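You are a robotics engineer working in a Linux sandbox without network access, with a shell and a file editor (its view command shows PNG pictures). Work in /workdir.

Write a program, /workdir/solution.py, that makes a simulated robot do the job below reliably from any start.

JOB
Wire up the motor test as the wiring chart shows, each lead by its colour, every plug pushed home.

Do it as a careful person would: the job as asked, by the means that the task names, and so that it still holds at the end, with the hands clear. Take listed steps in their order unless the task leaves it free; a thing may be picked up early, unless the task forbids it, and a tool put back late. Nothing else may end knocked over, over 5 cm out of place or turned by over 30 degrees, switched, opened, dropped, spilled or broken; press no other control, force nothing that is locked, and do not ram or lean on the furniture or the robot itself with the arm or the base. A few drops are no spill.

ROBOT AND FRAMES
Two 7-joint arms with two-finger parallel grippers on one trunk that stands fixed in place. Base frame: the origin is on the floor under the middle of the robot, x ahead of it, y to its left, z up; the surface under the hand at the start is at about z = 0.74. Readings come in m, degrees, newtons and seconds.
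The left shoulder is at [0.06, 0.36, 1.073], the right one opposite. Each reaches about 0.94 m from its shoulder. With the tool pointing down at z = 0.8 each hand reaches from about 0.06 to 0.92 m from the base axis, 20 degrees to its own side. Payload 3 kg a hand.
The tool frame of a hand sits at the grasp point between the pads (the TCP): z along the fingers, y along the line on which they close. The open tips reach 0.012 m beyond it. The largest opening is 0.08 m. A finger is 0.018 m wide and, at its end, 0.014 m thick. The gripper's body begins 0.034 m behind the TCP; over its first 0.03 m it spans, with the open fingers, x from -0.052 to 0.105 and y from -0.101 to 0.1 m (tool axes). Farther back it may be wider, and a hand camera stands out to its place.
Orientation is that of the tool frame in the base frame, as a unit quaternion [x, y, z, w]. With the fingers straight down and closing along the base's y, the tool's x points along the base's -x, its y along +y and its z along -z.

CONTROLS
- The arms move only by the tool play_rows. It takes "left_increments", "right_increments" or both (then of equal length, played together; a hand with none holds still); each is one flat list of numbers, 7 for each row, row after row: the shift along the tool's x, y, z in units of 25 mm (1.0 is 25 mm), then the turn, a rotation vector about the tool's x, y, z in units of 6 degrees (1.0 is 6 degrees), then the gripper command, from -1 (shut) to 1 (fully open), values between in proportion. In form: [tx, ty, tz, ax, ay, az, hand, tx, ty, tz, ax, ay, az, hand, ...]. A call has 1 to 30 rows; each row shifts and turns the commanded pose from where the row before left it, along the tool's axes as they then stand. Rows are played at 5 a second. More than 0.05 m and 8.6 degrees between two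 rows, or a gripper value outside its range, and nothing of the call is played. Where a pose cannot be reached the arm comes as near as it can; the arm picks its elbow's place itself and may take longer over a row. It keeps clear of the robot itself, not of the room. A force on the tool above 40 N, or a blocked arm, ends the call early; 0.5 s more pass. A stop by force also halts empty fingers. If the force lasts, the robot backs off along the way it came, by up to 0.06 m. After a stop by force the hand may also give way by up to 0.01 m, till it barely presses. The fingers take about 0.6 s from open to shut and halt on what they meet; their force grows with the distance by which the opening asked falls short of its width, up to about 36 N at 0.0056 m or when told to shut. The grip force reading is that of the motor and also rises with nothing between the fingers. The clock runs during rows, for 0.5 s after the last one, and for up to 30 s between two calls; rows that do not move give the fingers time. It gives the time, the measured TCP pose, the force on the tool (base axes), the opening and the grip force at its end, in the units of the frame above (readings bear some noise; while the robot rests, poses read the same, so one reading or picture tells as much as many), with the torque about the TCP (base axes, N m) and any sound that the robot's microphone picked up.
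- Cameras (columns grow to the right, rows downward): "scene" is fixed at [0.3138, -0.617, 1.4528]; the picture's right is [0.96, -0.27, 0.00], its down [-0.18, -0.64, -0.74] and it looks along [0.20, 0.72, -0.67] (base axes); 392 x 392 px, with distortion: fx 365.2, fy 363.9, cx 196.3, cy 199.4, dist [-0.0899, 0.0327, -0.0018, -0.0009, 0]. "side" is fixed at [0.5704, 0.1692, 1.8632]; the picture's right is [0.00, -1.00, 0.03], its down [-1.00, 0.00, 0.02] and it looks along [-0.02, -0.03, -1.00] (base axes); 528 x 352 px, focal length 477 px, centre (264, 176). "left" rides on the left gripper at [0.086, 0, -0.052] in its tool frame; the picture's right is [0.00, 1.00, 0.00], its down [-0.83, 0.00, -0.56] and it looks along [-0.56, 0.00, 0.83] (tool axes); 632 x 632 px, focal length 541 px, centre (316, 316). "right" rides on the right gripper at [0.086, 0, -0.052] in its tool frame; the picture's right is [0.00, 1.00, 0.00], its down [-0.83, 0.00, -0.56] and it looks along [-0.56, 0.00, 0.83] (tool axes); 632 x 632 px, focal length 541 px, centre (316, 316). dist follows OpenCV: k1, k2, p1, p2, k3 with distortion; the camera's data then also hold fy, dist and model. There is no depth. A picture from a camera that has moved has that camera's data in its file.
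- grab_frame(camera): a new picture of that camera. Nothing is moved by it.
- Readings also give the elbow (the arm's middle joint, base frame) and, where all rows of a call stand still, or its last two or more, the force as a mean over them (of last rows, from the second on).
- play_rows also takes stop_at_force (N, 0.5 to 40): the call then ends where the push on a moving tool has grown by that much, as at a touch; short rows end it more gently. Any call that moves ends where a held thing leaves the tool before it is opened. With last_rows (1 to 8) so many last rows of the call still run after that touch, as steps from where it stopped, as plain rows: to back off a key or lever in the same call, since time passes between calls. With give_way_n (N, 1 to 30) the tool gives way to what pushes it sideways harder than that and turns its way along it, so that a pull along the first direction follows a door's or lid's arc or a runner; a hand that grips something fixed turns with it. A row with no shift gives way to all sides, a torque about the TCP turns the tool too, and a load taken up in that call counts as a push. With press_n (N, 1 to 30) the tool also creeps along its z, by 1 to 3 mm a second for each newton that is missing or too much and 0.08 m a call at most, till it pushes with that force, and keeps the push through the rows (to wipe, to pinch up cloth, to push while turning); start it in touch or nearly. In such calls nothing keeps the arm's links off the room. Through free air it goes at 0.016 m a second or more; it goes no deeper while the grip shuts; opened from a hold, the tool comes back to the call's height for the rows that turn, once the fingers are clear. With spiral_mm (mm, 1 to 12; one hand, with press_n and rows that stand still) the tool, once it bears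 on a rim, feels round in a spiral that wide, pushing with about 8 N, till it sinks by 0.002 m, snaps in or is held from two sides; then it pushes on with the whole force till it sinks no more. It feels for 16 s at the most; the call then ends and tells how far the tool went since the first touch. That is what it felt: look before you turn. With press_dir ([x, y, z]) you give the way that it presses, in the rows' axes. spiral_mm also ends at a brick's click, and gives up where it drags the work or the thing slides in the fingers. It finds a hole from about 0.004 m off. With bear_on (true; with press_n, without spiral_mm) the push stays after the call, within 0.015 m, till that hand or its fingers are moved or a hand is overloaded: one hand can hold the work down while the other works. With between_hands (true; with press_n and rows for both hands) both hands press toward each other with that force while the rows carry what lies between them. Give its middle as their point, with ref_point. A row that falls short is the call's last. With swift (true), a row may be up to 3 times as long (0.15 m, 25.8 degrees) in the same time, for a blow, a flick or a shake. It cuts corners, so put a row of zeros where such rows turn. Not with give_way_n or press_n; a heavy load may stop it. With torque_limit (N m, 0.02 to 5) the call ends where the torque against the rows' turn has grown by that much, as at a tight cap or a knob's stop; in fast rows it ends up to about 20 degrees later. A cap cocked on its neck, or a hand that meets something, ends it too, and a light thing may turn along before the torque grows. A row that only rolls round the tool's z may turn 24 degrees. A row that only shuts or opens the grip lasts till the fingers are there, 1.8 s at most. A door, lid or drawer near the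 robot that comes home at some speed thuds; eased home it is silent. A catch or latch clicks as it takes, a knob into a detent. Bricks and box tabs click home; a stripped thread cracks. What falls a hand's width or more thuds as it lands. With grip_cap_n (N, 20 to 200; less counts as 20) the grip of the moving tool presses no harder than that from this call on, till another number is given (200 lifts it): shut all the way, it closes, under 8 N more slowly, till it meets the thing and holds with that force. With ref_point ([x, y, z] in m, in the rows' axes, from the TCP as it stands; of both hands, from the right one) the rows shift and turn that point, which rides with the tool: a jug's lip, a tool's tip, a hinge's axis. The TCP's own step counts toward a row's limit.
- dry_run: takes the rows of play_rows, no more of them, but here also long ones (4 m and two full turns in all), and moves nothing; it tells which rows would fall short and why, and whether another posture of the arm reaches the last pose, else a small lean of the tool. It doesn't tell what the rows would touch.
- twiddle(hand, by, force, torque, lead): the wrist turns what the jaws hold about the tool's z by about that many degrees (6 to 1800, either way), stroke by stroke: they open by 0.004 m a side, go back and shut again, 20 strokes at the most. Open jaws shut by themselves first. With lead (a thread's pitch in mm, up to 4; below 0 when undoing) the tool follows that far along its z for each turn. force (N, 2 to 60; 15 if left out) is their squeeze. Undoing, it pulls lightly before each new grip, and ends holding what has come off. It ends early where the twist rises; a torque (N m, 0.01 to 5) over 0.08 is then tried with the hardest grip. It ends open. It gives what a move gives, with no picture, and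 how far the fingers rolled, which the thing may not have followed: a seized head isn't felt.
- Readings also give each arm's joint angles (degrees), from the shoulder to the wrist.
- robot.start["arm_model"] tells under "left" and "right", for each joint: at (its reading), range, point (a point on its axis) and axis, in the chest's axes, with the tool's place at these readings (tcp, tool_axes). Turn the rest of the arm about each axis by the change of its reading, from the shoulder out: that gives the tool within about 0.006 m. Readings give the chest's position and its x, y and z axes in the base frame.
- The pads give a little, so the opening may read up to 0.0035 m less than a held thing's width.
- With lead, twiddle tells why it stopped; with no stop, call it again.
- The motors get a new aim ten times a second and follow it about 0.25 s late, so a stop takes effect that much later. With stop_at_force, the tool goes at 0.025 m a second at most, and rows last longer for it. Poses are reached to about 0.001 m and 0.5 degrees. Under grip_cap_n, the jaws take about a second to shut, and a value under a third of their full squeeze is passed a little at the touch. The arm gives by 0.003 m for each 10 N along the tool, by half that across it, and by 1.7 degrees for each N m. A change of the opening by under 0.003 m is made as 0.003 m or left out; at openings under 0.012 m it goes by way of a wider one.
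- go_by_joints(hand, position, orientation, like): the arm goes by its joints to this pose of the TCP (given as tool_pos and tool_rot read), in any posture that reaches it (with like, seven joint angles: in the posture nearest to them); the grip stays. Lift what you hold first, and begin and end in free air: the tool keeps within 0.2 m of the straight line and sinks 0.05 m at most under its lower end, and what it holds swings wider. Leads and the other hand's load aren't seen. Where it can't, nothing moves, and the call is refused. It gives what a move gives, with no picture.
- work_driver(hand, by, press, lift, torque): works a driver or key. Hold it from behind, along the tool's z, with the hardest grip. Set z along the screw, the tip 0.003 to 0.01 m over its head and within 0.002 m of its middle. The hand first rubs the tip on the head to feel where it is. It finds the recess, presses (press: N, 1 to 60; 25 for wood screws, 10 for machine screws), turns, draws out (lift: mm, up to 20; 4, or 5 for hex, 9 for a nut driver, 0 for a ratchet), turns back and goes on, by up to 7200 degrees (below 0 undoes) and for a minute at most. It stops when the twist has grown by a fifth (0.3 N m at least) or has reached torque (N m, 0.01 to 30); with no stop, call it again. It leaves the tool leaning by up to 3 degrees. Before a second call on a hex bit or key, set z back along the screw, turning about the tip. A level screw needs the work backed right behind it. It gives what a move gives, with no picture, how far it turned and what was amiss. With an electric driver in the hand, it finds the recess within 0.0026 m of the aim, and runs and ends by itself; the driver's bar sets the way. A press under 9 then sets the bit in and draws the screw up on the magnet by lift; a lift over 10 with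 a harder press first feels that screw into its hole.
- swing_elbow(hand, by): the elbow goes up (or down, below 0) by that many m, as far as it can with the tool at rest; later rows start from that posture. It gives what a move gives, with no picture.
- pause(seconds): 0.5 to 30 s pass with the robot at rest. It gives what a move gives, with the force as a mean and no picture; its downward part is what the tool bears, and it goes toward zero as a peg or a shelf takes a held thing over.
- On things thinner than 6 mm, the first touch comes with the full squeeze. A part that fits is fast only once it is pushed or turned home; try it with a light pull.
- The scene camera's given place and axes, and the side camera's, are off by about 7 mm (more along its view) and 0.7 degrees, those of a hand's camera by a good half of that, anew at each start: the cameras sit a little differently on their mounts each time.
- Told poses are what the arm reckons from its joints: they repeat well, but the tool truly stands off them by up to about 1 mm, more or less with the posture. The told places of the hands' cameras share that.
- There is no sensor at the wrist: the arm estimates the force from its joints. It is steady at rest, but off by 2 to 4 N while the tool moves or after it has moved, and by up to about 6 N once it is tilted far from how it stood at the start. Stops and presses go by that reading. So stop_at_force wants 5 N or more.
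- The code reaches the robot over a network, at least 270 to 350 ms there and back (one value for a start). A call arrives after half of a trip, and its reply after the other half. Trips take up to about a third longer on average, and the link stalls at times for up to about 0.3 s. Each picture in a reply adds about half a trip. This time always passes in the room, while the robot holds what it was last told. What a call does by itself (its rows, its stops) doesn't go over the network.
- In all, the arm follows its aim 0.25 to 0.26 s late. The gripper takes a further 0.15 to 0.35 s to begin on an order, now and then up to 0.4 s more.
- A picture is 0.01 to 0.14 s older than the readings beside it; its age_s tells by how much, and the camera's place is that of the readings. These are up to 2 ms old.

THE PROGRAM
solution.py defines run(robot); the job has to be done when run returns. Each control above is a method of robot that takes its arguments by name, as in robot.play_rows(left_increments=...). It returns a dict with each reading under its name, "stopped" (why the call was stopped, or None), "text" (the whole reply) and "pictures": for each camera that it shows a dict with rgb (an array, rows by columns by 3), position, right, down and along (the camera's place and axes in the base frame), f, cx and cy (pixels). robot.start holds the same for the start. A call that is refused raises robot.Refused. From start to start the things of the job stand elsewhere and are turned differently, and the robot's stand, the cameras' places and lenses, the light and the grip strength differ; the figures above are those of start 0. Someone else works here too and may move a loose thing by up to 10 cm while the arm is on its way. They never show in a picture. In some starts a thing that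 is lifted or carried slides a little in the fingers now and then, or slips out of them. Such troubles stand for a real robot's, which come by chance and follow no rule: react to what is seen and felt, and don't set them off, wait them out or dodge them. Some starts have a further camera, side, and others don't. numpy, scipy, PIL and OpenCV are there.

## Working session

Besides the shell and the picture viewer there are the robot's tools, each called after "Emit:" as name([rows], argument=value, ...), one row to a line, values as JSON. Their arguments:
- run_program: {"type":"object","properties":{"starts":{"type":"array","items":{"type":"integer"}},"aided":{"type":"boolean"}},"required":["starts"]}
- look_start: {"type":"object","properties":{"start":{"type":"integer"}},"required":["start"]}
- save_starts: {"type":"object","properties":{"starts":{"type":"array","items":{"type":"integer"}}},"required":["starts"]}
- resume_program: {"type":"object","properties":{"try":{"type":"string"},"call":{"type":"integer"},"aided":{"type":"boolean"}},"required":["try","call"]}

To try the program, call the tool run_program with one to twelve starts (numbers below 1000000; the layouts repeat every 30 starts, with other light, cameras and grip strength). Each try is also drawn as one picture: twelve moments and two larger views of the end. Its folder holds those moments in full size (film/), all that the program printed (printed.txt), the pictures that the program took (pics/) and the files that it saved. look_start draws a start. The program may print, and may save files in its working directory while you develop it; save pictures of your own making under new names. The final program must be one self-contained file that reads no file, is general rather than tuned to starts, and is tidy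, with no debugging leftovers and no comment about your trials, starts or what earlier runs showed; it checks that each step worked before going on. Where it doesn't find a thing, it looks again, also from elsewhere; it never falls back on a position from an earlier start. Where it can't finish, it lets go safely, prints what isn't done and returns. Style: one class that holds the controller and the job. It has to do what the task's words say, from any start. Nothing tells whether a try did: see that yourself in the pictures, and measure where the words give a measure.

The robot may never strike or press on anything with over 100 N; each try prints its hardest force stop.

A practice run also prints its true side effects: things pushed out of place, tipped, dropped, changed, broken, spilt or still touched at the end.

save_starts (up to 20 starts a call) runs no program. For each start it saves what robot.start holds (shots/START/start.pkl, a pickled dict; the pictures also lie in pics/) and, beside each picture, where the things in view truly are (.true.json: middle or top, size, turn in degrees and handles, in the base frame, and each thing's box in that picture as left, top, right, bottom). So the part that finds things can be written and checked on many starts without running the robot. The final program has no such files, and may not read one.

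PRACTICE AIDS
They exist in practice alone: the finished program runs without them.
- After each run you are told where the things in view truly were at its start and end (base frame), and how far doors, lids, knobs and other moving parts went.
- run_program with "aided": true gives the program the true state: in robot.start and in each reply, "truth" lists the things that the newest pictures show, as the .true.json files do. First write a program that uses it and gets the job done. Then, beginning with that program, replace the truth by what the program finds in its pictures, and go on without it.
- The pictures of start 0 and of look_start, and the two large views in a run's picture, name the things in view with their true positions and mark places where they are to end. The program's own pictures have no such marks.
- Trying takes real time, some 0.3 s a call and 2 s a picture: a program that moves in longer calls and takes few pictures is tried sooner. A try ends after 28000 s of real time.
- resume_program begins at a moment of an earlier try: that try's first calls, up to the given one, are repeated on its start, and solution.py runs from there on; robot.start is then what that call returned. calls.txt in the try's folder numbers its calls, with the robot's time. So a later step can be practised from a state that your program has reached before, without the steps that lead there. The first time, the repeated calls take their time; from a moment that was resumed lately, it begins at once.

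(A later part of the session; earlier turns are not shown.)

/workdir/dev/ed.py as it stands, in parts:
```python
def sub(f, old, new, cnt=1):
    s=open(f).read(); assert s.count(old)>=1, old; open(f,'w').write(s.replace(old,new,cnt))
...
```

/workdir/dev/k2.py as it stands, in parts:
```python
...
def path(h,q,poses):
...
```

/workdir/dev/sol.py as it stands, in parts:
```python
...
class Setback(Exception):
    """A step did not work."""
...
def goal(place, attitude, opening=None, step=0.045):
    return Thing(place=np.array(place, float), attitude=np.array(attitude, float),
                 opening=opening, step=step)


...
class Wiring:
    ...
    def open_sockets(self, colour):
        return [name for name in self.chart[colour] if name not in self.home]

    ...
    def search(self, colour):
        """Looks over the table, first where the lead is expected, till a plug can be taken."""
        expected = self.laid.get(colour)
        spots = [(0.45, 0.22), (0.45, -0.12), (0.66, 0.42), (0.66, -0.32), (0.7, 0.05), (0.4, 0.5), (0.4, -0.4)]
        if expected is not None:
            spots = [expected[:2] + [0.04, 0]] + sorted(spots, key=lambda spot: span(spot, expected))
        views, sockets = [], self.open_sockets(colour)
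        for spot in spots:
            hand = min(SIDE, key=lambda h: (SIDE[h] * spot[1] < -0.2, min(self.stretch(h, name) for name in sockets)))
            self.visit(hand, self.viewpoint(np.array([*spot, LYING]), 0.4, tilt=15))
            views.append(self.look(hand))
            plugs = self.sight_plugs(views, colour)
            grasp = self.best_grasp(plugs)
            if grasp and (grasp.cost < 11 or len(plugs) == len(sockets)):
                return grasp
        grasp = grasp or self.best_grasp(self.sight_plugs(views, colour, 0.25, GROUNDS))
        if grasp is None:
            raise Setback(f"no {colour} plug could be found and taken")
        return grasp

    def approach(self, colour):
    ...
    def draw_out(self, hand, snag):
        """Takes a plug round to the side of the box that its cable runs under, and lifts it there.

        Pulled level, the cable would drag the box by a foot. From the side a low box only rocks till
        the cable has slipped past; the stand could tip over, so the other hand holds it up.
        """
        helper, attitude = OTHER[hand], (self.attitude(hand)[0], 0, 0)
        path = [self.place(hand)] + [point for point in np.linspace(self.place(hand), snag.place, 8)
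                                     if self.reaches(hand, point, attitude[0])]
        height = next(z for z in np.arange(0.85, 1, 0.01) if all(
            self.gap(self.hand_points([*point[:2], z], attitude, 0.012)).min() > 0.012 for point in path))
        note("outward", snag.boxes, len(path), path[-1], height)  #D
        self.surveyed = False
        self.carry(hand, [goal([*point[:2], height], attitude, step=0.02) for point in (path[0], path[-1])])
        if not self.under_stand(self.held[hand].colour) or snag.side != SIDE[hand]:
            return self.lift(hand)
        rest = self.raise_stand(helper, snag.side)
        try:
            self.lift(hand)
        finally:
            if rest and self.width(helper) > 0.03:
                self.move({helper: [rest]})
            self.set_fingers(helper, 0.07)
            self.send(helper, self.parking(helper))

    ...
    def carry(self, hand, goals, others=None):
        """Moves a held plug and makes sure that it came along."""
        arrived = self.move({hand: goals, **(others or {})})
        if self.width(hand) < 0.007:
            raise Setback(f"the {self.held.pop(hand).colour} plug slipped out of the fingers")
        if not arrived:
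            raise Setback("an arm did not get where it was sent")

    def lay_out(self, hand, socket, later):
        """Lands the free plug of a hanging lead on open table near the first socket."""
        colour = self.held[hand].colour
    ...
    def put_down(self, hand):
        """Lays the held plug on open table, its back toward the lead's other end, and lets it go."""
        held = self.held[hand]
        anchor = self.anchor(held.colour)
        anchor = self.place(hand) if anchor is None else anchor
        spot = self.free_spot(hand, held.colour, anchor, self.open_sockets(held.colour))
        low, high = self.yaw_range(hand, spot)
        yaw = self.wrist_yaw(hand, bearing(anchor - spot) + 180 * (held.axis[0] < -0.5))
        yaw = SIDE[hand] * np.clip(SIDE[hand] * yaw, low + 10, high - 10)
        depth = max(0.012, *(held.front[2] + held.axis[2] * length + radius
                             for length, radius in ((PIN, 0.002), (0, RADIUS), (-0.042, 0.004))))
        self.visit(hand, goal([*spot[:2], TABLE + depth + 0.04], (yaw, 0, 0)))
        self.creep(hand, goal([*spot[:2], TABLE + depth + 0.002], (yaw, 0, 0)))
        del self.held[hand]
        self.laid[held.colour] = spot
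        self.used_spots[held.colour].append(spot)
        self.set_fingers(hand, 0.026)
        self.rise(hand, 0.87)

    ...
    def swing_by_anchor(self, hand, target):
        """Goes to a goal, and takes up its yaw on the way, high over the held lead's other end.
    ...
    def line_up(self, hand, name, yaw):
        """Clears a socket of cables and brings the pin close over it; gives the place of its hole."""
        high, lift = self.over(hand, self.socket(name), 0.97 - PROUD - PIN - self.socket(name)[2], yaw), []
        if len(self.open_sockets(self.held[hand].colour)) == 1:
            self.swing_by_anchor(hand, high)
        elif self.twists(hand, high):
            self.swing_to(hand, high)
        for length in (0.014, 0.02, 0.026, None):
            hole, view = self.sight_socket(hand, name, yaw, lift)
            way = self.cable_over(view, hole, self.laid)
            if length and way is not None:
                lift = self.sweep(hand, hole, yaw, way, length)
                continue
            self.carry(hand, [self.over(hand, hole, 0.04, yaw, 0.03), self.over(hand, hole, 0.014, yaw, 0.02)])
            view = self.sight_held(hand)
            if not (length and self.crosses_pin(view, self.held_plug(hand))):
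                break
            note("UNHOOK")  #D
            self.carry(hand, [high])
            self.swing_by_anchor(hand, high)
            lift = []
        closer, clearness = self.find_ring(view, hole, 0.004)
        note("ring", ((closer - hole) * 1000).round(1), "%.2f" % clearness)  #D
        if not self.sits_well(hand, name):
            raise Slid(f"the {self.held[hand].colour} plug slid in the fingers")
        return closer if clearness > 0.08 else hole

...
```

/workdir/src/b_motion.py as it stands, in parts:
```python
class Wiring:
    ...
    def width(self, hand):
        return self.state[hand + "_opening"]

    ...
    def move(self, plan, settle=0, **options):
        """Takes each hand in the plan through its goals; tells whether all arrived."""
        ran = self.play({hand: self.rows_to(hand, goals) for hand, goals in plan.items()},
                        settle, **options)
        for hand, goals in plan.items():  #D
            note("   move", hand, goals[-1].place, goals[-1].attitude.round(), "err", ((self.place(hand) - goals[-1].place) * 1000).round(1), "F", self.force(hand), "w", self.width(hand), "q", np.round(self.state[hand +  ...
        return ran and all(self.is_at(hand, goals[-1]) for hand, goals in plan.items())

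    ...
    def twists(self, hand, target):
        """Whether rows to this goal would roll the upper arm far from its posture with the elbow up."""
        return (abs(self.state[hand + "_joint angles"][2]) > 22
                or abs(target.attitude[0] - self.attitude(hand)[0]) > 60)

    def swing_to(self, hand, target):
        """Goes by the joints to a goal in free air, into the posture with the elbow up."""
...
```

```bash
cd /workdir && tail -n 8 src/d_job.py && cat src/a_head.py src/b_motion.py && cat build.py dev/ed.py
```

```text
                step()
            except TROUBLES as setback:
                print(f"While clearing up: {setback}.")
        undone = ([f"no {colour} plug in {name}" for colour in self.chart for name in self.open_sockets(colour)]
                  + [f"the plug in {name} may not be home" for name in self.home if name in self.stuck])
        if not self.chart:
            undone = ["nothing is wired, as the boxes or the chart could not be made out"]
        print("Not done: " + "; ".join(undone) + "." if undone else "All plugs are home as the chart shows.")
"""Wires up the motor test as its wiring chart shows.

The hand cameras find the boxes, the leads and the chart. Each plug is picked off the table across
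its barrel, turned in the air till it points along the fingers (the other hand holds its pin
meanwhile), aimed at its socket by sight and touch, and pressed home.

Lengths are in metres, angles in degrees. A hand's attitude is (yaw, roll, tilt) from "fingers down,
camera toward the robot". A plug is placed by the middle of its barrel's front face and by its axis,
which points to the tip of the pin.
"""
from itertools import combinations, product
from types import SimpleNamespace as Thing

import cv2
import numpy as np
from scipy.optimize import least_squares, minimize
from scipy.spatial import cKDTree
from scipy.spatial.transform import Rotation

SIDE = {"left": 1, "right": -1}
OTHER = {"left": "right", "right": "left"}
UP = np.array([0.0, 0.0, 1.0])
DOWN = np.diag([-1.0, 1.0, -1.0])
CAMERA_PLACE = np.array([0.0864, 0.0, -0.052])
CAMERA_AXIS = np.array([-0.5627, 0.0, 0.8267])
TABLE = 0.74
WORKTOP = (0.2, 0.88, -0.7, 0.75)
RADIUS, BARREL, PIN = 0.006, 0.028, 0.014
LYING = TABLE + RADIUS
BITE = 0.0092           # how far beyond the TCP a barrel is taken from the table
PROUD = 0.021           # how far beyond the TCP a barrel's face stands for plugging
HANG = 0.47             # from the TCP down to the tip of a lead's other plug
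REACH = 0.785           # from the shoulder, with the fingers down
WRIST = 0.21            # from the wrist to the TCP
TURNING_HEIGHT = 1.03
MOVING_COST = 14        # of moving a plug before it is lifted; an easy grasp costs about 1

# Spots on a plug's outline: how far ahead of the barrel's face, the radius there, the angle round
# the axis, and the way that the edge faces (0 sideways, 1 ahead, -1 back).
OUTLINE = {
    "sides": [(-length, RADIUS, side * 90, 0) for side in (-1, 1) for length in np.linspace(0.001, 0.026, 12)],
    "face": [(0, RADIUS, side * angle, 1) for side in (-1, 1) for angle in range(24, 70, 7)],
    "back": [(-BARREL, 0.0058, side * angle, -1) for side in (-1, 1) for angle in (44, 52, 60, 68)],
    "pin": [(length, min(0.00183, 0.001 + 0.3 * (PIN - length)), side * 90, 0)
            for side in (-1, 1) for length in np.linspace(0.0005, 0.0135, 14)],
    "tip": [(PIN, 0.0009, angle, 1) for angle in (-45, -20, 1, 20, 45)]}
SPOTS = np.concatenate(list(OUTLINE.values()))
PARTS = np.array([part for part, spots in OUTLINE.items() for _ in spots])
ON_PIN = SPOTS[:, 0] > 0

# Colours as chroma, (r - g, g - b) / (r + g + b), once the table is balanced to WOOD_RGB.
WOOD_RGB = np.array([1.25, 1.0, 0.675])
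WOOD = np.array([0.082, 0.108])
LEADS = {"black": (0.02, 0.03), "red": (0.47, 0.045), "yellow": (0.105, 0.295),
         "blue": (-0.125, -0.215), "green": (-0.29, 0.245), "purple": (0.17, -0.21)}
# Paints of the boxes: chroma, and brightness as a share of the table's.
PAINTS = {"blue": (-0.13, -0.22, 0.6), "cream": (0.02, 0.07, 1.6), "black": (0.02, 0.03, 0.3),
          "brown": (0.17, 0.05, 0.5), "grey": (-0.015, 0.0, 0.95), "white": (0.015, 0.04, 1.7),
          "red": (0.47, 0.02, 0.8), "brass": (0.11, 0.24, 1.1), "wood": (*WOOD, 0.9)}
# Boxes in their own axes, x away from the reader. Areas are (x0, x1, y0, y1).
METER = dict(top=0.791, body=(-0.022, 0.1, -0.051, 0.051), humps=[],
             marks=[("white", (0.037, 0.097, -0.043, 0.043))],
             sockets={"NEG": (0, 0.028, "black"), "POS": (0, -0.028, "red")})
BOXES = {
    "supply": dict(top=0.811, paint="blue", body=(-0.025, 0.101, -0.069, 0.069),
                   humps=[(0.827, (0.045, 0.073, -0.052, -0.024))],
                   marks=[("black", (0.047, 0.071, -0.049, -0.027))],
                   sockets={"NEG": (0, 0.035, "black"), "POS": (0, -0.035, "red")}),
    "switch": dict(top=0.791, paint="cream", body=(-0.025, 0.082, -0.044, 0.044),
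                   humps=[(0.805, (0.036, 0.06, -0.016, 0.016))],
                   marks=[("black", (0.039, 0.057, -0.013, 0.013)),
                          ("red", (0.042, 0.057, -0.001, 0.01))],
                   sockets={"IN": (0, 0.024, "brass"), "OUT": (0, -0.024, "brass")}),
    "ammeter": dict(METER, paint="black"),
    "voltmeter": dict(METER, paint="brown"),
    "stand": dict(top=0.773, paint="grey", body=(-0.054, 0.064, -0.121, 0.121), marks=[],
                  humps=[(0.825, (-0.02, 0.031, -0.06, 0.045))],
                  sockets={"A": (0.03, 0.095, "brass"), "B": (0.03, -0.095, "brass"),
                           "C": (-0.03, 0.095, "brass"), "D": (-0.03, -0.095, "brass")}),
}
GROUNDS = sorted({TABLE, *(box["top"] for box in BOXES.values())})
BACK_ROW = ["supply NEG", "supply POS", "switch IN", "switch OUT", "ammeter NEG", "ammeter POS"]


class Setback(Exception):
    """A step did not work."""


class Slid(Setback):
    """A held plug is not where it was thought to be."""


# A picture that shows nothing of use can also upset the arithmetic.
TROUBLES = (Setback, ValueError, LookupError, cv2.error)


def unit(vector):
    return vector / (np.linalg.norm(vector, axis=-1, keepdims=True) + 1e-12)


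def span(a, b):
    """Distance between two places as seen from above."""
    return float(np.hypot(a[0] - b[0], a[1] - b[1]))


def heading(angle):
    return np.array([np.cos(np.radians(angle)), np.sin(np.radians(angle)), 0.0])


def bearing(vector):
    return float(np.degrees(np.arctan2(vector[1], vector[0])))


def wrap(angle):
    return (angle + 180) % 360 - 180


def turned(yaw, roll=0.0, tilt=0.0):
    return Rotation.from_euler("ZXY", [yaw, roll, tilt], degrees=True).as_matrix()


def tool_axes(attitude):
    return turned(*attitude) @ DOWN


def goal(place, attitude, opening=None, step=0.045):
    return Thing(place=np.array(place, float), attitude=np.array(attitude, float),
                 opening=opening, step=step)


def lattice(xs, ys, z=0.0):
    x, y = np.meshgrid(xs, ys, indexing="ij")
    return np.stack([x, y, np.full(x.shape, z)], -1)


def within(points, area):
    x, y = points[..., 0], points[..., 1]
    return (x > area[0]) & (x < area[1]) & (y > area[2]) & (y < area[3])


def pixels(view, points):
    local = (points - view.place) @ view.axes
    return local[..., :2] / np.maximum(local[..., 2:], 1e-3) * view.focal + view.centre


def on_plane(view, pixel, point, normal=UP):
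    ray = view.axes @ np.append((np.asarray(pixel) - view.centre) / view.focal, 1.0)
    return view.place + ray * ((point - view.place) @ normal) / (ray @ normal)


def sample(image, where):
    """The image's values at pixel places of any shape; zero outside."""
    flat = np.asarray(where, "f4").reshape(-1, 2)
    padded = np.pad(flat, ((0, -len(flat) % 1024), (0, 0))).reshape(-1, 1024, 2)
    values = cv2.remap(image, padded, None, cv2.INTER_LINEAR)
    return values.reshape((-1,) + image.shape[2:])[:len(flat)].reshape(
        np.shape(where)[:-1] + image.shape[2:])


def blur(image, sigma):
    return cv2.GaussianBlur(np.asarray(image, "f4"), (0, 0), sigma)


def peaks(score, count, apart):
    """Indices of the highest separate maxima."""
    score = score.copy()
    for _ in range(count):
        i, j = np.unravel_index(score.argmax(), score.shape)
        yield i, j
        score[max(i - apart, 0):i + apart, max(j - apart, 0):j + apart] = -np.inf


class Wiring:
    """The controller of both arms, and the job."""

    def __init__(self, robot):
        self.robot = robot
        self.state = robot.start
        self.opening = {hand: self.width(hand) for hand in SIDE}
        self.cameras = {}
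        self.boxes = {}
        self.chart = {}
        self.overview = []
        self.surveyed = False
        self.doubted = set()
        self.plugged = {}
        self.home = {}
        self.held = {}
        self.laid = {}
        self.cables = {}
        self.snags = {}
        self.clutter = np.zeros((0, 3))
        self.tall = np.zeros((0, 3))
        self.used_spots = {colour: [] for colour in LEADS}
        self.misses = []
        self.tip_error = dict.fromkeys(SIDE, 0.002)
        self.stuck = set()

    # ------------------------------------------------------------------ moving

    def place(self, hand):
        return np.array(self.state[hand + "_tool_pos"], float)

    def axes(self, hand):
        return Rotation.from_quat(self.state[hand + "_tool_rot"]).as_matrix()

    def attitude(self, hand):
        yaw, roll, tilt = Rotation.from_matrix(self.axes(hand) @ DOWN).as_euler("ZXY", degrees=True)
        return np.array([self.wrist_yaw(hand, yaw), roll, tilt])

    def width(self, hand):
        return self.state[hand + "_opening"]

    def force(self, hand):  #D
        return np.array(self.state[hand + "_ft_force"], float)  #D
    @staticmethod
    def wrist_yaw(hand, yaw):
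        """The same yaw, counted the way round that the wrist can turn."""
        return SIDE[hand] * ((SIDE[hand] * yaw + 237.5) % 360 - 237.5)

    @staticmethod
    def shoulder(hand):
        return np.array([0.06, 0.36 * SIDE[hand], 1.073])

    def yaw_range(self, hand, place):
        """The inward yaws that the wrist allows with the fingers down."""
        swing = -SIDE[hand] * bearing(place - self.shoulder(hand))
        return max(-192 - swing, -232), min(102 - swing, 117)

    def reaches(self, hand, place, yaw=None):
        low, high = self.yaw_range(hand, place)
        return (0.31 < span(place, self.shoulder(hand)) < REACH
                and (yaw is None or low <= SIDE[hand] * self.wrist_yaw(hand, yaw) <= high))

    def row(self, hand, shift=(0, 0, 0), turn=(0, 0, 0)):
        return [*(np.asarray(shift) / 0.025), *(np.asarray(turn) / 6), self.opening[hand] / 0.04 - 1]

    def rows_to(self, hand, goals):
        place, attitude, axes, rows = self.place(hand), self.attitude(hand), self.axes(hand), []
        for target in goals:
            if target.opening is not None:
                self.opening[hand] = target.opening
            shift, turn = target.place - place, target.attitude - attitude
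            angle = np.hypot(turn[0], turn[2]) + abs(turn[1])
            count = max(1, int(np.ceil(max(np.linalg.norm(shift) / target.step, angle / 8.3))))
            for k in range(1, count + 1):
                new = tool_axes(attitude + turn * k / count)
                rows.append(self.row(hand, axes.T @ shift / count,
                                     Rotation.from_matrix(axes.T @ new).as_rotvec(degrees=True)))
                axes = new
            place, attitude = target.place, target.attitude
        return rows

    def take_in(self, reply):
        """Keeps the readings; the sound of a plug that pops out, or of a fall, calls for a new survey."""
        self.state = reply
        if any(sound in str(reply.get("heard")) for sound in ("pop", "thud")):
            note("HEARD", reply["heard"])  #D
            self.surveyed = False

    def play(self, rows, settle=0, **options):
        """Plays the rows of one hand or both; tells whether all of them ran."""
        count = max(len(some) for some in rows.values()) + settle
        rows = {hand: some + [self.row(hand)] * (count - len(some)) for hand, some in rows.items()}
        for first in range(0, count, 30):
            flat = {hand + "_increments": [float(v) for row in some[first:first + 30] for v in row]
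                    for hand, some in rows.items()}
            try:
                self.take_in(self.robot.play_rows(**flat, **options))
            except self.robot.Refused as refusal:
                raise Setback(f"a move was refused: {refusal}") from None
            if self.state["stopped"]:
                note("STOP", self.state["stopped"][:260])  #D
                return False
        return True

    def move(self, plan, settle=0, **options):
        """Takes each hand in the plan through its goals; tells whether all arrived."""
        ran = self.play({hand: self.rows_to(hand, goals) for hand, goals in plan.items()},
                        settle, **options)
        for hand, goals in plan.items():  #D
            note("   move", hand, goals[-1].place, goals[-1].attitude.round(), "err", ((self.place(hand) - goals[-1].place) * 1000).round(1), "F", self.force(hand), "w", self.width(hand), "q", np.round(self.state[hand + "_joint angles"]).astype(int))  #D
        return ran and all(self.is_at(hand, goals[-1]) for hand, goals in plan.items())

    def is_at(self, hand, target):
        return (np.linalg.norm(self.place(hand) - target.place) < 0.012
                and np.abs(self.attitude(hand) - target.attitude).max() < 3)

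    def must_move(self, plan, settle=0):
        if not self.move(plan, settle):
            raise Setback("an arm did not get where it was sent")

    def set_fingers(self, hand, opening):
        self.opening[hand] = opening
        self.play({hand: [self.row(hand)] * 2})
        if opening == 0 and self.state[hand + "_grasp_force"] < 15:
            self.play({hand: [self.row(hand)] * 3})
        note("   fingers", hand, opening, self.width(hand), self.state[hand + "_grasp_force"])  #D
        return self.width(hand)

    def aloft(self, hand, target, height=0.97):
        """Goals that take a hand up, over and down to the target."""
        here, goals = self.place(hand), []
        if span(here, target.place) > 0.03 or np.abs(self.attitude(hand) - target.attitude).max() > 15:
            if here[2] < height - 0.02:
                goals.append(goal([*here[:2], height], self.attitude(hand)))
            if target.place[2] < height:
                goals.append(goal([*target.place[:2], height], target.attitude, target.opening))
        return goals + [target]

    @staticmethod
    def parking(hand):
        """Where a hand waits, out of the other one's way and turned so that it can help."""
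        return goal([0.42, 0.48 * SIDE[hand], 1.1], (-90 * SIDE[hand], 0, 0))

    def twists(self, hand, target):
        """Whether rows to this goal would roll the upper arm far from its posture with the elbow up."""
        return (abs(self.state[hand + "_joint angles"][2]) > 22
                or abs(target.attitude[0] - self.attitude(hand)[0]) > 60)

    def swing_to(self, hand, target):
        """Goes by the joints to a goal in free air, into the posture with the elbow up."""
        swing = -SIDE[hand] * bearing(target.place - self.shoulder(hand))
        try:
            self.take_in(self.robot.go_by_joints(
                hand=hand, position=target.place.tolist(),
                orientation=Rotation.from_matrix(tool_axes(target.attitude)).as_quat().tolist(),
                like=[swing, 0, 0, 130, 0, 50, float(swing + SIDE[hand] * target.attitude[0])]))
            note("   swing", hand, target.place, target.attitude.round(), np.round(self.state[hand + "_joint angles"]).astype(int), self.state["stopped"])  #D
        except self.robot.Refused as refusal:
            note("SWING REFUSED", hand, target.place, target.attitude, refusal)  #D
            return False
        return self.is_at(hand, target)

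    def untwist(self, hand):
        """Lifts a hand and brings it into an easy posture."""
        self.rise(hand, 0.97)
        easy = goal(self.place(hand), (35 * SIDE[hand], 0, 0))
        if self.twists(hand, easy):
            self.swing_to(hand, easy)

    def rise(self, hand, height):
        here = self.place(hand)
        if here[2] < height - 0.02:
            self.move({hand: [goal([*here[:2], height], self.attitude(hand), step=0.03)]})

    def send(self, hand, target, by_joints=False):
        """Sends a hand through free air to a goal; tells whether it arrived."""
        for stuck in (False, True):
            if stuck or by_joints or self.twists(hand, target):
                self.rise(hand, 0.97)
                self.swing_to(hand, goal([*target.place[:2], max(target.place[2], 0.97)], target.attitude))
            if (self.is_at(hand, target) and target.opening is None) or self.move({hand: self.aloft(hand, target)}):
                return True
        return False

    def visit(self, hand, target):
        """Sends one hand out of the way and the other to a goal; tells whether that one arrived."""
        parking = self.parking(OTHER[hand])
        self.send(OTHER[hand], parking, not self.is_at(OTHER[hand], parking))
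        return self.send(hand, target)

    def clear_hands(self):
        for hand in sorted(SIDE, key=lambda hand: -SIDE[hand] * self.place(hand)[1]):
            self.send(hand, goal(self.parking(hand).place, (0, 0, 0)))

    @staticmethod
    def viewpoint(point, distance, yaw=0.0, tilt=22.0, opening=0.044):
        axes = tool_axes((yaw, 0, tilt))
        return goal(point - axes @ (CAMERA_AXIS * distance + CAMERA_PLACE), (yaw, 0, tilt), opening)

import sys,glob,re
mode=sys.argv[1] if len(sys.argv)>1 else 'dev'
src=''.join(open(f).read() for f in sorted(glob.glob('/workdir/src/*.py')))
if mode=='final':
    src=''.join(l for l in src.splitlines(True) if not l.rstrip().endswith('#D')).rstrip()+'\n\n\ndef run(robot):\n    Wiring(robot).work()\n'
else:
    rep='%r, %d'%('/workdir/runs/'+sys.argv[2],int(sys.argv[3])) if len(sys.argv)>3 else 'None'
    src+='\ndef run(robot):\n    try: Wiring(Tape(robot, %s)).%s()\n    except Exception:\n        import traceback; note(traceback.format_exc()); raise\n'%(rep,'survey' if mode=='survey' else 'work')
open('/workdir/dev/sol.py','w').write(src)
if mode!='lib': open('/workdir/solution.py','w').write(src)
compile(src,'s','exec'); print(len(src.splitlines()),'lines')
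def sub(f, old, new, cnt=1):
    s=open(f).read(); assert s.count(old)>=1, old; open(f,'w').write(s.replace(old,new,cnt))
def between(f, a, b, new):
    s=open(f).read(); i=s.index(a); j=s.index(b,i) if b else len(s); open(f,'w').write(s[:i]+new+s[j:])
A='/workdir/src/a_head.py'; B='/workdir/src/b_motion.py'; D='/workdir/src/d_job.py'; C='/workdir/src/c_vision.py'; Z='/workdir/src/z_dev.py'
```

```bash
cd /workdir/dev && python3 - <<'E'
from ed import *
sub(D,'''        if len(self.open_sockets(self.held[hand].colour)) == 1:
            self.swing_by_anchor(hand, high)
        elif self.twists(hand, high):
            self.swing_to(hand, high)
''','''        self.swing_by_anchor(hand, high)
''')
sub(D,'''        self.carry(hand, [goal([*point[:2], height], attitude, step=0.02) for point in (path[0], path[-1])])
''','''        goals = [goal([*point[:2], height], attitude, step=0.02) for point in (path[0], path[-1])]
        self.move({hand: goals})
        self.carry(hand, goals[1:])
''')
sub(D,'''        self.laid[held.colour] = spot
        self.used_spots''','''        if not self.snags.get(held.colour):
            self.laid[held.colour] = spot
        self.used_spots''')
sub(D,'''        if self.width(hand) < 0.007:
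            raise Setback(f"the {self.held.pop(hand).colour} plug slipped out of the fingers")
''','''        if self.width(hand) < 0.007:
            colour = self.held.pop(hand).colour
            if len(self.open_sockets(colour)) == 2:
                self.laid.pop(colour, None)
                self.surveyed = False
            raise Setback(f"the {colour} plug slipped out of the fingers")
''')
sub(D,'''        if grasp is None:
            raise Setback(f"no {colour} plug could be found and taken")
''','''        if grasp is None:
            self.surveyed = False
            raise Setback(f"no {colour} plug could be found and taken")
''')
E
cd /workdir && cat src/c_vision.py | sed -n 1,270p
```

```text
    # ------------------------------------------------------------------ seeing

    def snapshot(self, hand):
        picture = self.robot.grab_frame(camera=hand)["pictures"][hand]
        return Thing(hand=hand, rgb=picture["rgb"], focal=picture["f"],
                     centre=np.array([picture["cx"], picture["cy"]]) - 0.5,
                     place=np.array(picture["position"], float),
                     axes=np.array([picture[key] for key in ("right", "down", "along")], float).T,
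                     tool=self.place(hand), tool_axes=self.axes(hand), width=self.width(hand))

    @staticmethod
    def calibrate(shots):
        """Finds a hand camera's colour cast, and from the pads' edges its true place on the hand."""
        shot = shots[0]
        grey = blur(np.mean([np.log(s.rgb.mean(2) + 20) for s in shots], 0), 1.3)
        across, down = cv2.Sobel(grey, cv2.CV_32F, 1, 0) / 8, cv2.Sobel(grey, cv2.CV_32F, 0, 1) / 8
        half, edges = np.mean([s.width for s in shots]) / 2, []
        for side in (-1, 1):
            for start, end, slope in (((0.009, 0.0092, -0.0055), (0.009, 0.0092, 0.0065), side * across),
                                      ((0.007, 0.00815, -0.0065), (-0.007, 0.00815, -0.0065), side * across),
                                      ((0.009, 0.002, 0.0084), (0.009, 0.008, 0.0084), -0.5 * down)):
                points = (np.linspace(start, end, 10) + [0, half, 0]) * [1, side, 1]
                edges.append(((points @ shot.tool_axes.T + shot.tool - shot.place) @ shot.axes, slope))

        def match(shifts, roll=0.0):
            total = 0
            for points, slope in edges:
                local = (points - shifts[:, None]) @ turned(roll)
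                found = sample(slope, local[..., :2] / local[..., 2:] * shot.focal + shot.centre)
                total = total + np.sqrt(np.maximum(found.mean(1), 1e-4))
            return total / len(edges)

        layers = [lattice(np.arange(-0.012, 0.012, 0.0003), np.arange(-0.013, 0.013, 0.0004), depth).reshape(-1, 3)
                  for depth in np.arange(-0.018, 0.018, 0.0007)]
        first = np.append(np.concatenate(layers)[np.argmax([match(layer) for layer in layers])] * 1000, 0)
        best = minimize(lambda x: -match(x[None, :3] / 1000, x[3])[0], first, method="Nelder-Mead",
                        options=dict(initial_simplex=np.vstack([first, first + 0.3 * np.eye(4)]),
                                     xatol=0.01, fatol=1e-6))
        table = np.median(np.concatenate([s.rgb[20:300:4, ::4].reshape(-1, 3) for s in shots]), 0)
        gain = WOOD_RGB / table
        gain /= gain.mean()
        note("calibrate", shot.hand, best.x.round(2), round(-best.fun, 2), gain.round(2), table)  #D
        return Thing(shift=best.x[:3] / 1000, roll=best.x[3], gain=gain.astype("f4"), level=float(table @ gain + 18))

    def balanced(self, view):
        return view.rgb * self.cameras[view.hand].gain + 6

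    def develop(self, shot):
        """Adds the true camera pose, chroma and brightness, and a mask of the own fingers."""
        camera = self.cameras[shot.hand]
        view = Thing(**vars(shot))
        view.place, view.axes = shot.place + shot.axes @ camera.shift, shot.axes @ turned(camera.roll)
        soft = blur(self.balanced(view), 0.7)
        total = soft.sum(2)
        chroma = -np.diff(soft, axis=2) / total[..., None]
        wooden = np.linalg.norm(chroma - WOOD, axis=2) < 0.035
        level = np.median(total[wooden]) if wooden.mean() > 0.15 else 0.8 * camera.level
        view.tones = np.dstack([chroma, np.log(total / level)]).astype("f4")
        view.free = np.ones(total.shape, "f4")
        for side in (-1, 1):
            corners = np.array([(x, side * (shot.width / 2 + y), z) for x in (-0.0095, 0.0095) for y, z in (
                (-0.0005, 0.011), (0.013, 0.011), (-0.0005, -0.008), (0.018, -0.008), (0.012, -0.034),
                (0.036, -0.034))]) @ shot.tool_axes.T + shot.tool
            cv2.fillConvexPoly(view.free, cv2.convexHull(pixels(view, corners).astype("i4")), 0.0)
        view.shares, view.plugs = {}, {}
        return view

    def look(self, hand):
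        return self.develop(self.snapshot(hand))

    @staticmethod
    def share(view, colour):
        """How much each pixel looks like a lead of this colour, from 0 to 1."""
        if colour not in view.shares:
            way = np.array(LEADS[colour]) - WOOD
            length = np.linalg.norm(way)
            offset = view.tones[..., :2] - WOOD
            along, beside = offset @ way / length ** 2, offset @ [-way[1], way[0]] / length
            if colour == "black":
                dark = -view.tones[..., 2]
                share = (np.clip(2 * dark + 1.6 * np.minimum(along, 1) - 1.2, 0, 1) * np.clip(along / 0.3, 0, 1)
                         * np.clip(4 * dark - 0.4, 0, 1) * np.clip(4.4 - 2 * along, 0, 1))
            else:
                share = np.clip((along - 0.3) / 0.4, 0, 1)
            share *= np.exp(-0.5 * (beside / 0.07) ** 2)
            view.shares[colour] = np.round(255 * share).astype("u1")
        return view.shares[colour] / np.float32(255)

    @staticmethod
    def find_ring(view, guess, reach=0.006):
        """The middle of the socket ring near the guess, and how clear it is."""
        circle = np.array([heading(angle) for angle in range(0, 360, 12)])
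        rings = np.array([0.0012, 0.0027, 0.0044, 0.0082, 0.0108])[:, None, None] * circle
        tones = view.tones * np.float32([1, 1, 0.15])
        centre = np.array(guess, float)
        if sample(view.free, pixels(view, centre)) < 0.99:
            return centre, 0.0
        for radius, pitch in ((reach, 0.0005), (0.0006, 0.0001)):
            steps = np.arange(-radius, radius + 1e-9, pitch)
            centres = (lattice(steps, steps) + centre).reshape(-1, 3)
            where = pixels(view, centres[:, None, None] + rings)
            seen = sample(tones, where)
            valid = sample(view.free, where[:, 4]) > 0.99

            def typical(values):
                return np.sort(values * valid, 1)[:, 5:24].mean(1)

            step = seen[:, 3] - seen[:, 4]
            outline = typical(np.einsum("nkc,nc->nk", step, unit(np.median(step, 1))))
            hole, rim, face = seen[:, 0, :, 2], seen[:, 1, :, 2], seen[:, 2, :, 2]
            core = np.maximum(typical(rim - np.maximum(hole, face)), 0.5 * typical(face - hole))
            score = outline + np.maximum(core, 0)
            centre = centres[score.argmax()]
        return centre, float(score.max())

    def cable_over(self, view, hole, colours):
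        """The way from a hole to the cable that crosses its socket, if one does."""
        circle = np.array([heading(angle) for angle in range(0, 360, 5)])
        chords = []
        for colour in colours:
            share = sample(self.share(view, colour), pixels(view, hole + np.multiply.outer((0.012, 0.0135), circle)))
            ridge = share.mean(0) - np.maximum(np.roll(share, 5, 1), np.roll(share, -5, 1)).mean(0)
            first = ridge.argmax()
            second = np.where(circle @ circle[first] < 0.5, ridge, 0).argmax()
            offset = 0.0127 * np.linalg.norm(circle[first] + circle[second]) / 2
            if ridge[second] > 0.15: note("   ridge", colour, ridge[first].round(2), ridge[second].round(2), offset.round(4))  #D
            if ridge[second] > 0.35 and offset < 0.009:
                way = unit(np.cross(circle[first] - circle[second], UP))
                chords.append((offset, way if way @ circle[first] > 0 else -way))
                note("cable", colour, "offset %.1f" % (offset * 1000), ridge[first].round(2), ridge[second].round(2))  #D
        return min(chords, key=lambda chord: chord[0])[1] if chords else None

    def crosses_pin(self, view, plug):
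        """Whether a held plug's own cable runs across its pin. A black one is not told from shadows."""
        strips = lattice(np.arange(0.008, 0.0175, 0.0005), (-0.003, 0, 0.003))[..., :2]
        where = pixels(view, plug.front + strips @ [plug.axis, view.tool_axes[:, 1]])
        left, middle, right = cv2.blur(sample(self.share(view, plug.colour), where), (1, 5))[2:-2].max(0)
        note("   crossing %.2f" % min(middle, max(left, right)))  #D
        return plug.colour != "black" and min(middle, max(left, right)) > 0.75

    def socket(self, name):
        box, label = name.split()
        return self.on_box(self.boxes[box], *BOXES[box]["sockets"][label][:2])

    @staticmethod
    def on_box(box, x, y):
        return box.place + turned(box.yaw) @ [x, y, 0]

    def match_box(self, name, views):
        """Matches a painted plan of the box to the views, then sets it by its socket rings."""
        model, pitch = BOXES[name], 0.002
        x0, x1, y0, y1 = model["body"]
        rim = 0.02 if name == "stand" else -0.004
        plan = lattice(np.arange(x0 - rim, x1 + rim + pitch, pitch), np.arange(y0 - rim, y1 + rim + pitch, pitch))
        weights = np.float32([1, 1, 0.02 if name == "stand" else 0.08])
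        tone = {key: np.float32([a, b, np.log(c)]) * weights for key, (a, b, c) in PAINTS.items()}
        painted = np.where(within(plan, (x0 - 0.004, x1, y0, y1))[..., None], tone[model["paint"]], tone["wood"])
        for paint, area in model["marks"]:
            painted[within(plan, area)] = tone[paint]
        for x, y, paint in model["sockets"].values():
            painted[np.linalg.norm(plan - [x, y, 0], axis=2) < 0.0095] = tone[paint]
        painted = blur(painted, 0.8)

        steps, middle = np.arange(-0.44, 0.44, pitch), np.array([0.63, 0.05, model["top"]])
        mosaic, cover = 0, 1e-6
        for view in views:
            where = pixels(view, lattice(steps, steps) + middle)
            glare = sample(blur(view.tones[..., 2], 5), where)
            weight = 1e4 * (sample(view.free, where) * np.exp(
                -((where - view.centre) ** 2).sum(2) / 250 ** 2 - 6 * glare))[..., None]
            tones = view.tones * weights
            for colour in set(self.laid) - {"black", "red", model["paint"]}:
                dyed = (blur(self.share(view, colour), 1.5) > 0.15).astype("u1")
                tones[cv2.morphologyEx(dyed, cv2.MORPH_TOPHAT, np.ones((23, 23))) > 0] = tone[model["paint"]]
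            mosaic, cover = mosaic + weight * sample(blur(tones, 1.5), where), cover + weight
        mosaic, guesses = (mosaic / cover).astype("f4"), []
        known = self.boxes.get(name)
        for yaw in np.arange(-84, 85, 3) + known.yaw if known else range(-36, 37, 3):
            image = sample(mosaic, ((lattice(steps, steps) @ turned(yaw).T)[..., 1::-1] - steps[0]) / pitch)
            score = cv2.matchTemplate(image, painted, cv2.TM_CCOEFF_NORMED)
            mean = cv2.boxFilter(image[..., :2], -1, plan.shape[1::-1], anchor=(0, 0))
            score -= 3 * np.linalg.norm(mean - painted[..., :2].mean((0, 1)), axis=2)[:len(score), :score.shape[1]]
            for i, j in peaks(score, 3, 15):
                place = middle + turned(yaw) @ ([steps[i], steps[j], 0] - plan[0, 0])
                moved = span(place, known.place) + abs(yaw - known.yaw) / 1000 if known else 0
                if within(place, WORKTOP):
                    guesses.append(Thing(name=name, place=place, yaw=yaw, score=score[i, j] - 0.5 * moved))
        rivals = []
        for guess in sorted(guesses, key=lambda g: -g.score):
            if len(rivals) < 3 and all(span(guess.place, rival.place) > 0.03 for rival in rivals):
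                rivals.append(guess)
        for rival in rivals:
            self.set_by_rings(rival, views)
            rival.score += 0.4 * np.mean(self.signs(rival, views))
        note("box", name, [(r.place[:2].round(3), round(r.yaw), round(r.score, 2)) for r in rivals])  #D
        return [rival for rival in rivals if rival.score > 0.5]

    def signs(self, box, views):
        """How clearly the views show the ring, or the plug, of each socket of a box, from 0 to 1."""
        signs = []
        for label, (x, y, _) in BOXES[box.name]["sockets"].items():
            place, colour = self.on_box(box, x, y), self.plugged.get(f"{box.name} {label}")
            plug = max(self.stands_at(view, place, colour) for view in views) if colour else 0
            ring = max(self.find_ring(view, place)[1] for view in views)
            note("   signs", box.name, label, "plug %.2f ring %.2f" % (plug, ring)) if colour else 0  #D
            signs.append(max((plug - 0.7) / 0.2, ring / 0.2 * (plug < 0.3)))
        return np.clip(signs, 0, 1)

    def find_boxes(self, views):
        """Takes the best set of matches in which no two boxes share a place."""
        def matches(name):
            if name not in self.boxes:
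                return self.match_box(name, views)
            known, signs = self.boxes[name], self.signs(self.boxes[name], views)
            known.score = 0.3 + 0.4 * signs.mean()
            return [known] if signs.min() > 0.5 else self.match_box(name, views) + [known]

        sets = [boxes for boxes in product(*map(matches, BOXES))
                if all(span(self.on_box(a, 0.03, 0), self.on_box(b, 0.03, 0)) > 0.08
                       for a, b in combinations(boxes, 2))]
        if sets:
            self.boxes = {box.name: box for box in max(sets, key=lambda boxes: sum(b.score for b in boxes))}
        return bool(sets)

    def set_by_rings(self, box, views):
        """Shifts and turns a box onto the rings of its empty sockets."""
        planned, found = [], []
        for label, (x, y, _) in BOXES[box.name]["sockets"].items():
            if f"{box.name} {label}" not in self.home:
                centre, clearness = max((self.find_ring(view, self.on_box(box, x, y), 0.008) for view in views),
                                        key=lambda ring: ring[1])
                if clearness > 0.07:
                    planned.append([x, y, 0])
                    found.append(centre)
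        if len(found) > 1:
            a, b = np.array(planned) - np.mean(planned, 0), np.array(found) - np.mean(found, 0)
            box.yaw = bearing([(a * b).sum(), np.cross(a, b)[:, 2].sum()])
        if found:
            box.place = np.mean(found, 0) - turned(box.yaw) @ np.mean(planned, 0)

    def read_chart(self, view, foot):
        """Pairs the terminals by the colours of their dots on the chart, which leans near foot."""
        size = view.focal / np.linalg.norm(view.place - foot)
        paper = ((np.linalg.norm(view.tones[..., :2] - PAINTS["white"][:2], axis=2) < 0.05)
                 & (view.tones[..., 2] > np.percentile(view.tones[..., 2], 95) - 0.55)).astype("u1")
        clear = view.free * self.off_solids(view)
        _, labels, stats, _ = cv2.connectedComponentsWithStats(cv2.morphologyEx(
            cv2.morphologyEx(paper * (clear > 0), cv2.MORPH_CLOSE, np.ones((5, 5))),
            cv2.MORPH_OPEN, np.ones((5, 5))))
        if len(stats) < 2:
            return {}
        sheet = np.zeros(paper.shape, "f4")
        cv2.fillConvexPoly(sheet, cv2.convexHull(cv2.findNonZero(
            (labels == 1 + stats[1:, cv2.CC_STAT_AREA].argmax()).astype("u1"))), 1.0)
        steps = np.arange(-16, 17) / size
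        radius = np.linalg.norm(lattice(steps, steps), axis=2)
        disc, halo = (radius < 0.0042).astype("f4"), ((radius > 0.008) & (radius < 0.012)).astype("f4")
        around = cv2.filter2D(paper.astype("f4"), -1, halo / halo.sum())
        white = np.median(view.tones[(sheet > 0) & (paper > 0)], 0)
        ink = np.clip((white[2] - 0.6 - view.tones[..., 2]) / 0.4, 0, 1) * (
            np.linalg.norm(view.tones[..., :2] - white[:2], axis=2) < 0.08)
        hues = {colour: unit(np.array(chroma) - white[:2]) for colour, chroma in LEADS.items() if colour != "black"}
        tint = view.tones[..., :2] - white[:2]
        dots = []
        for colour in LEADS:
            dyed = ink if colour == "black" else np.clip(
                np.linalg.norm(tint, axis=2) / 0.08 - 0.7, 0, 1) * (unit(tint) @ hues[colour] > 0.9)
            score = cv2.filter2D(dyed.astype("f4"), -1, disc / disc.sum()) * np.minimum(around / 0.6, 1)
            score = blur(score * sheet * clear, 1)
            for i, j in peaks(score, 2, int(0.015 * size)):
```

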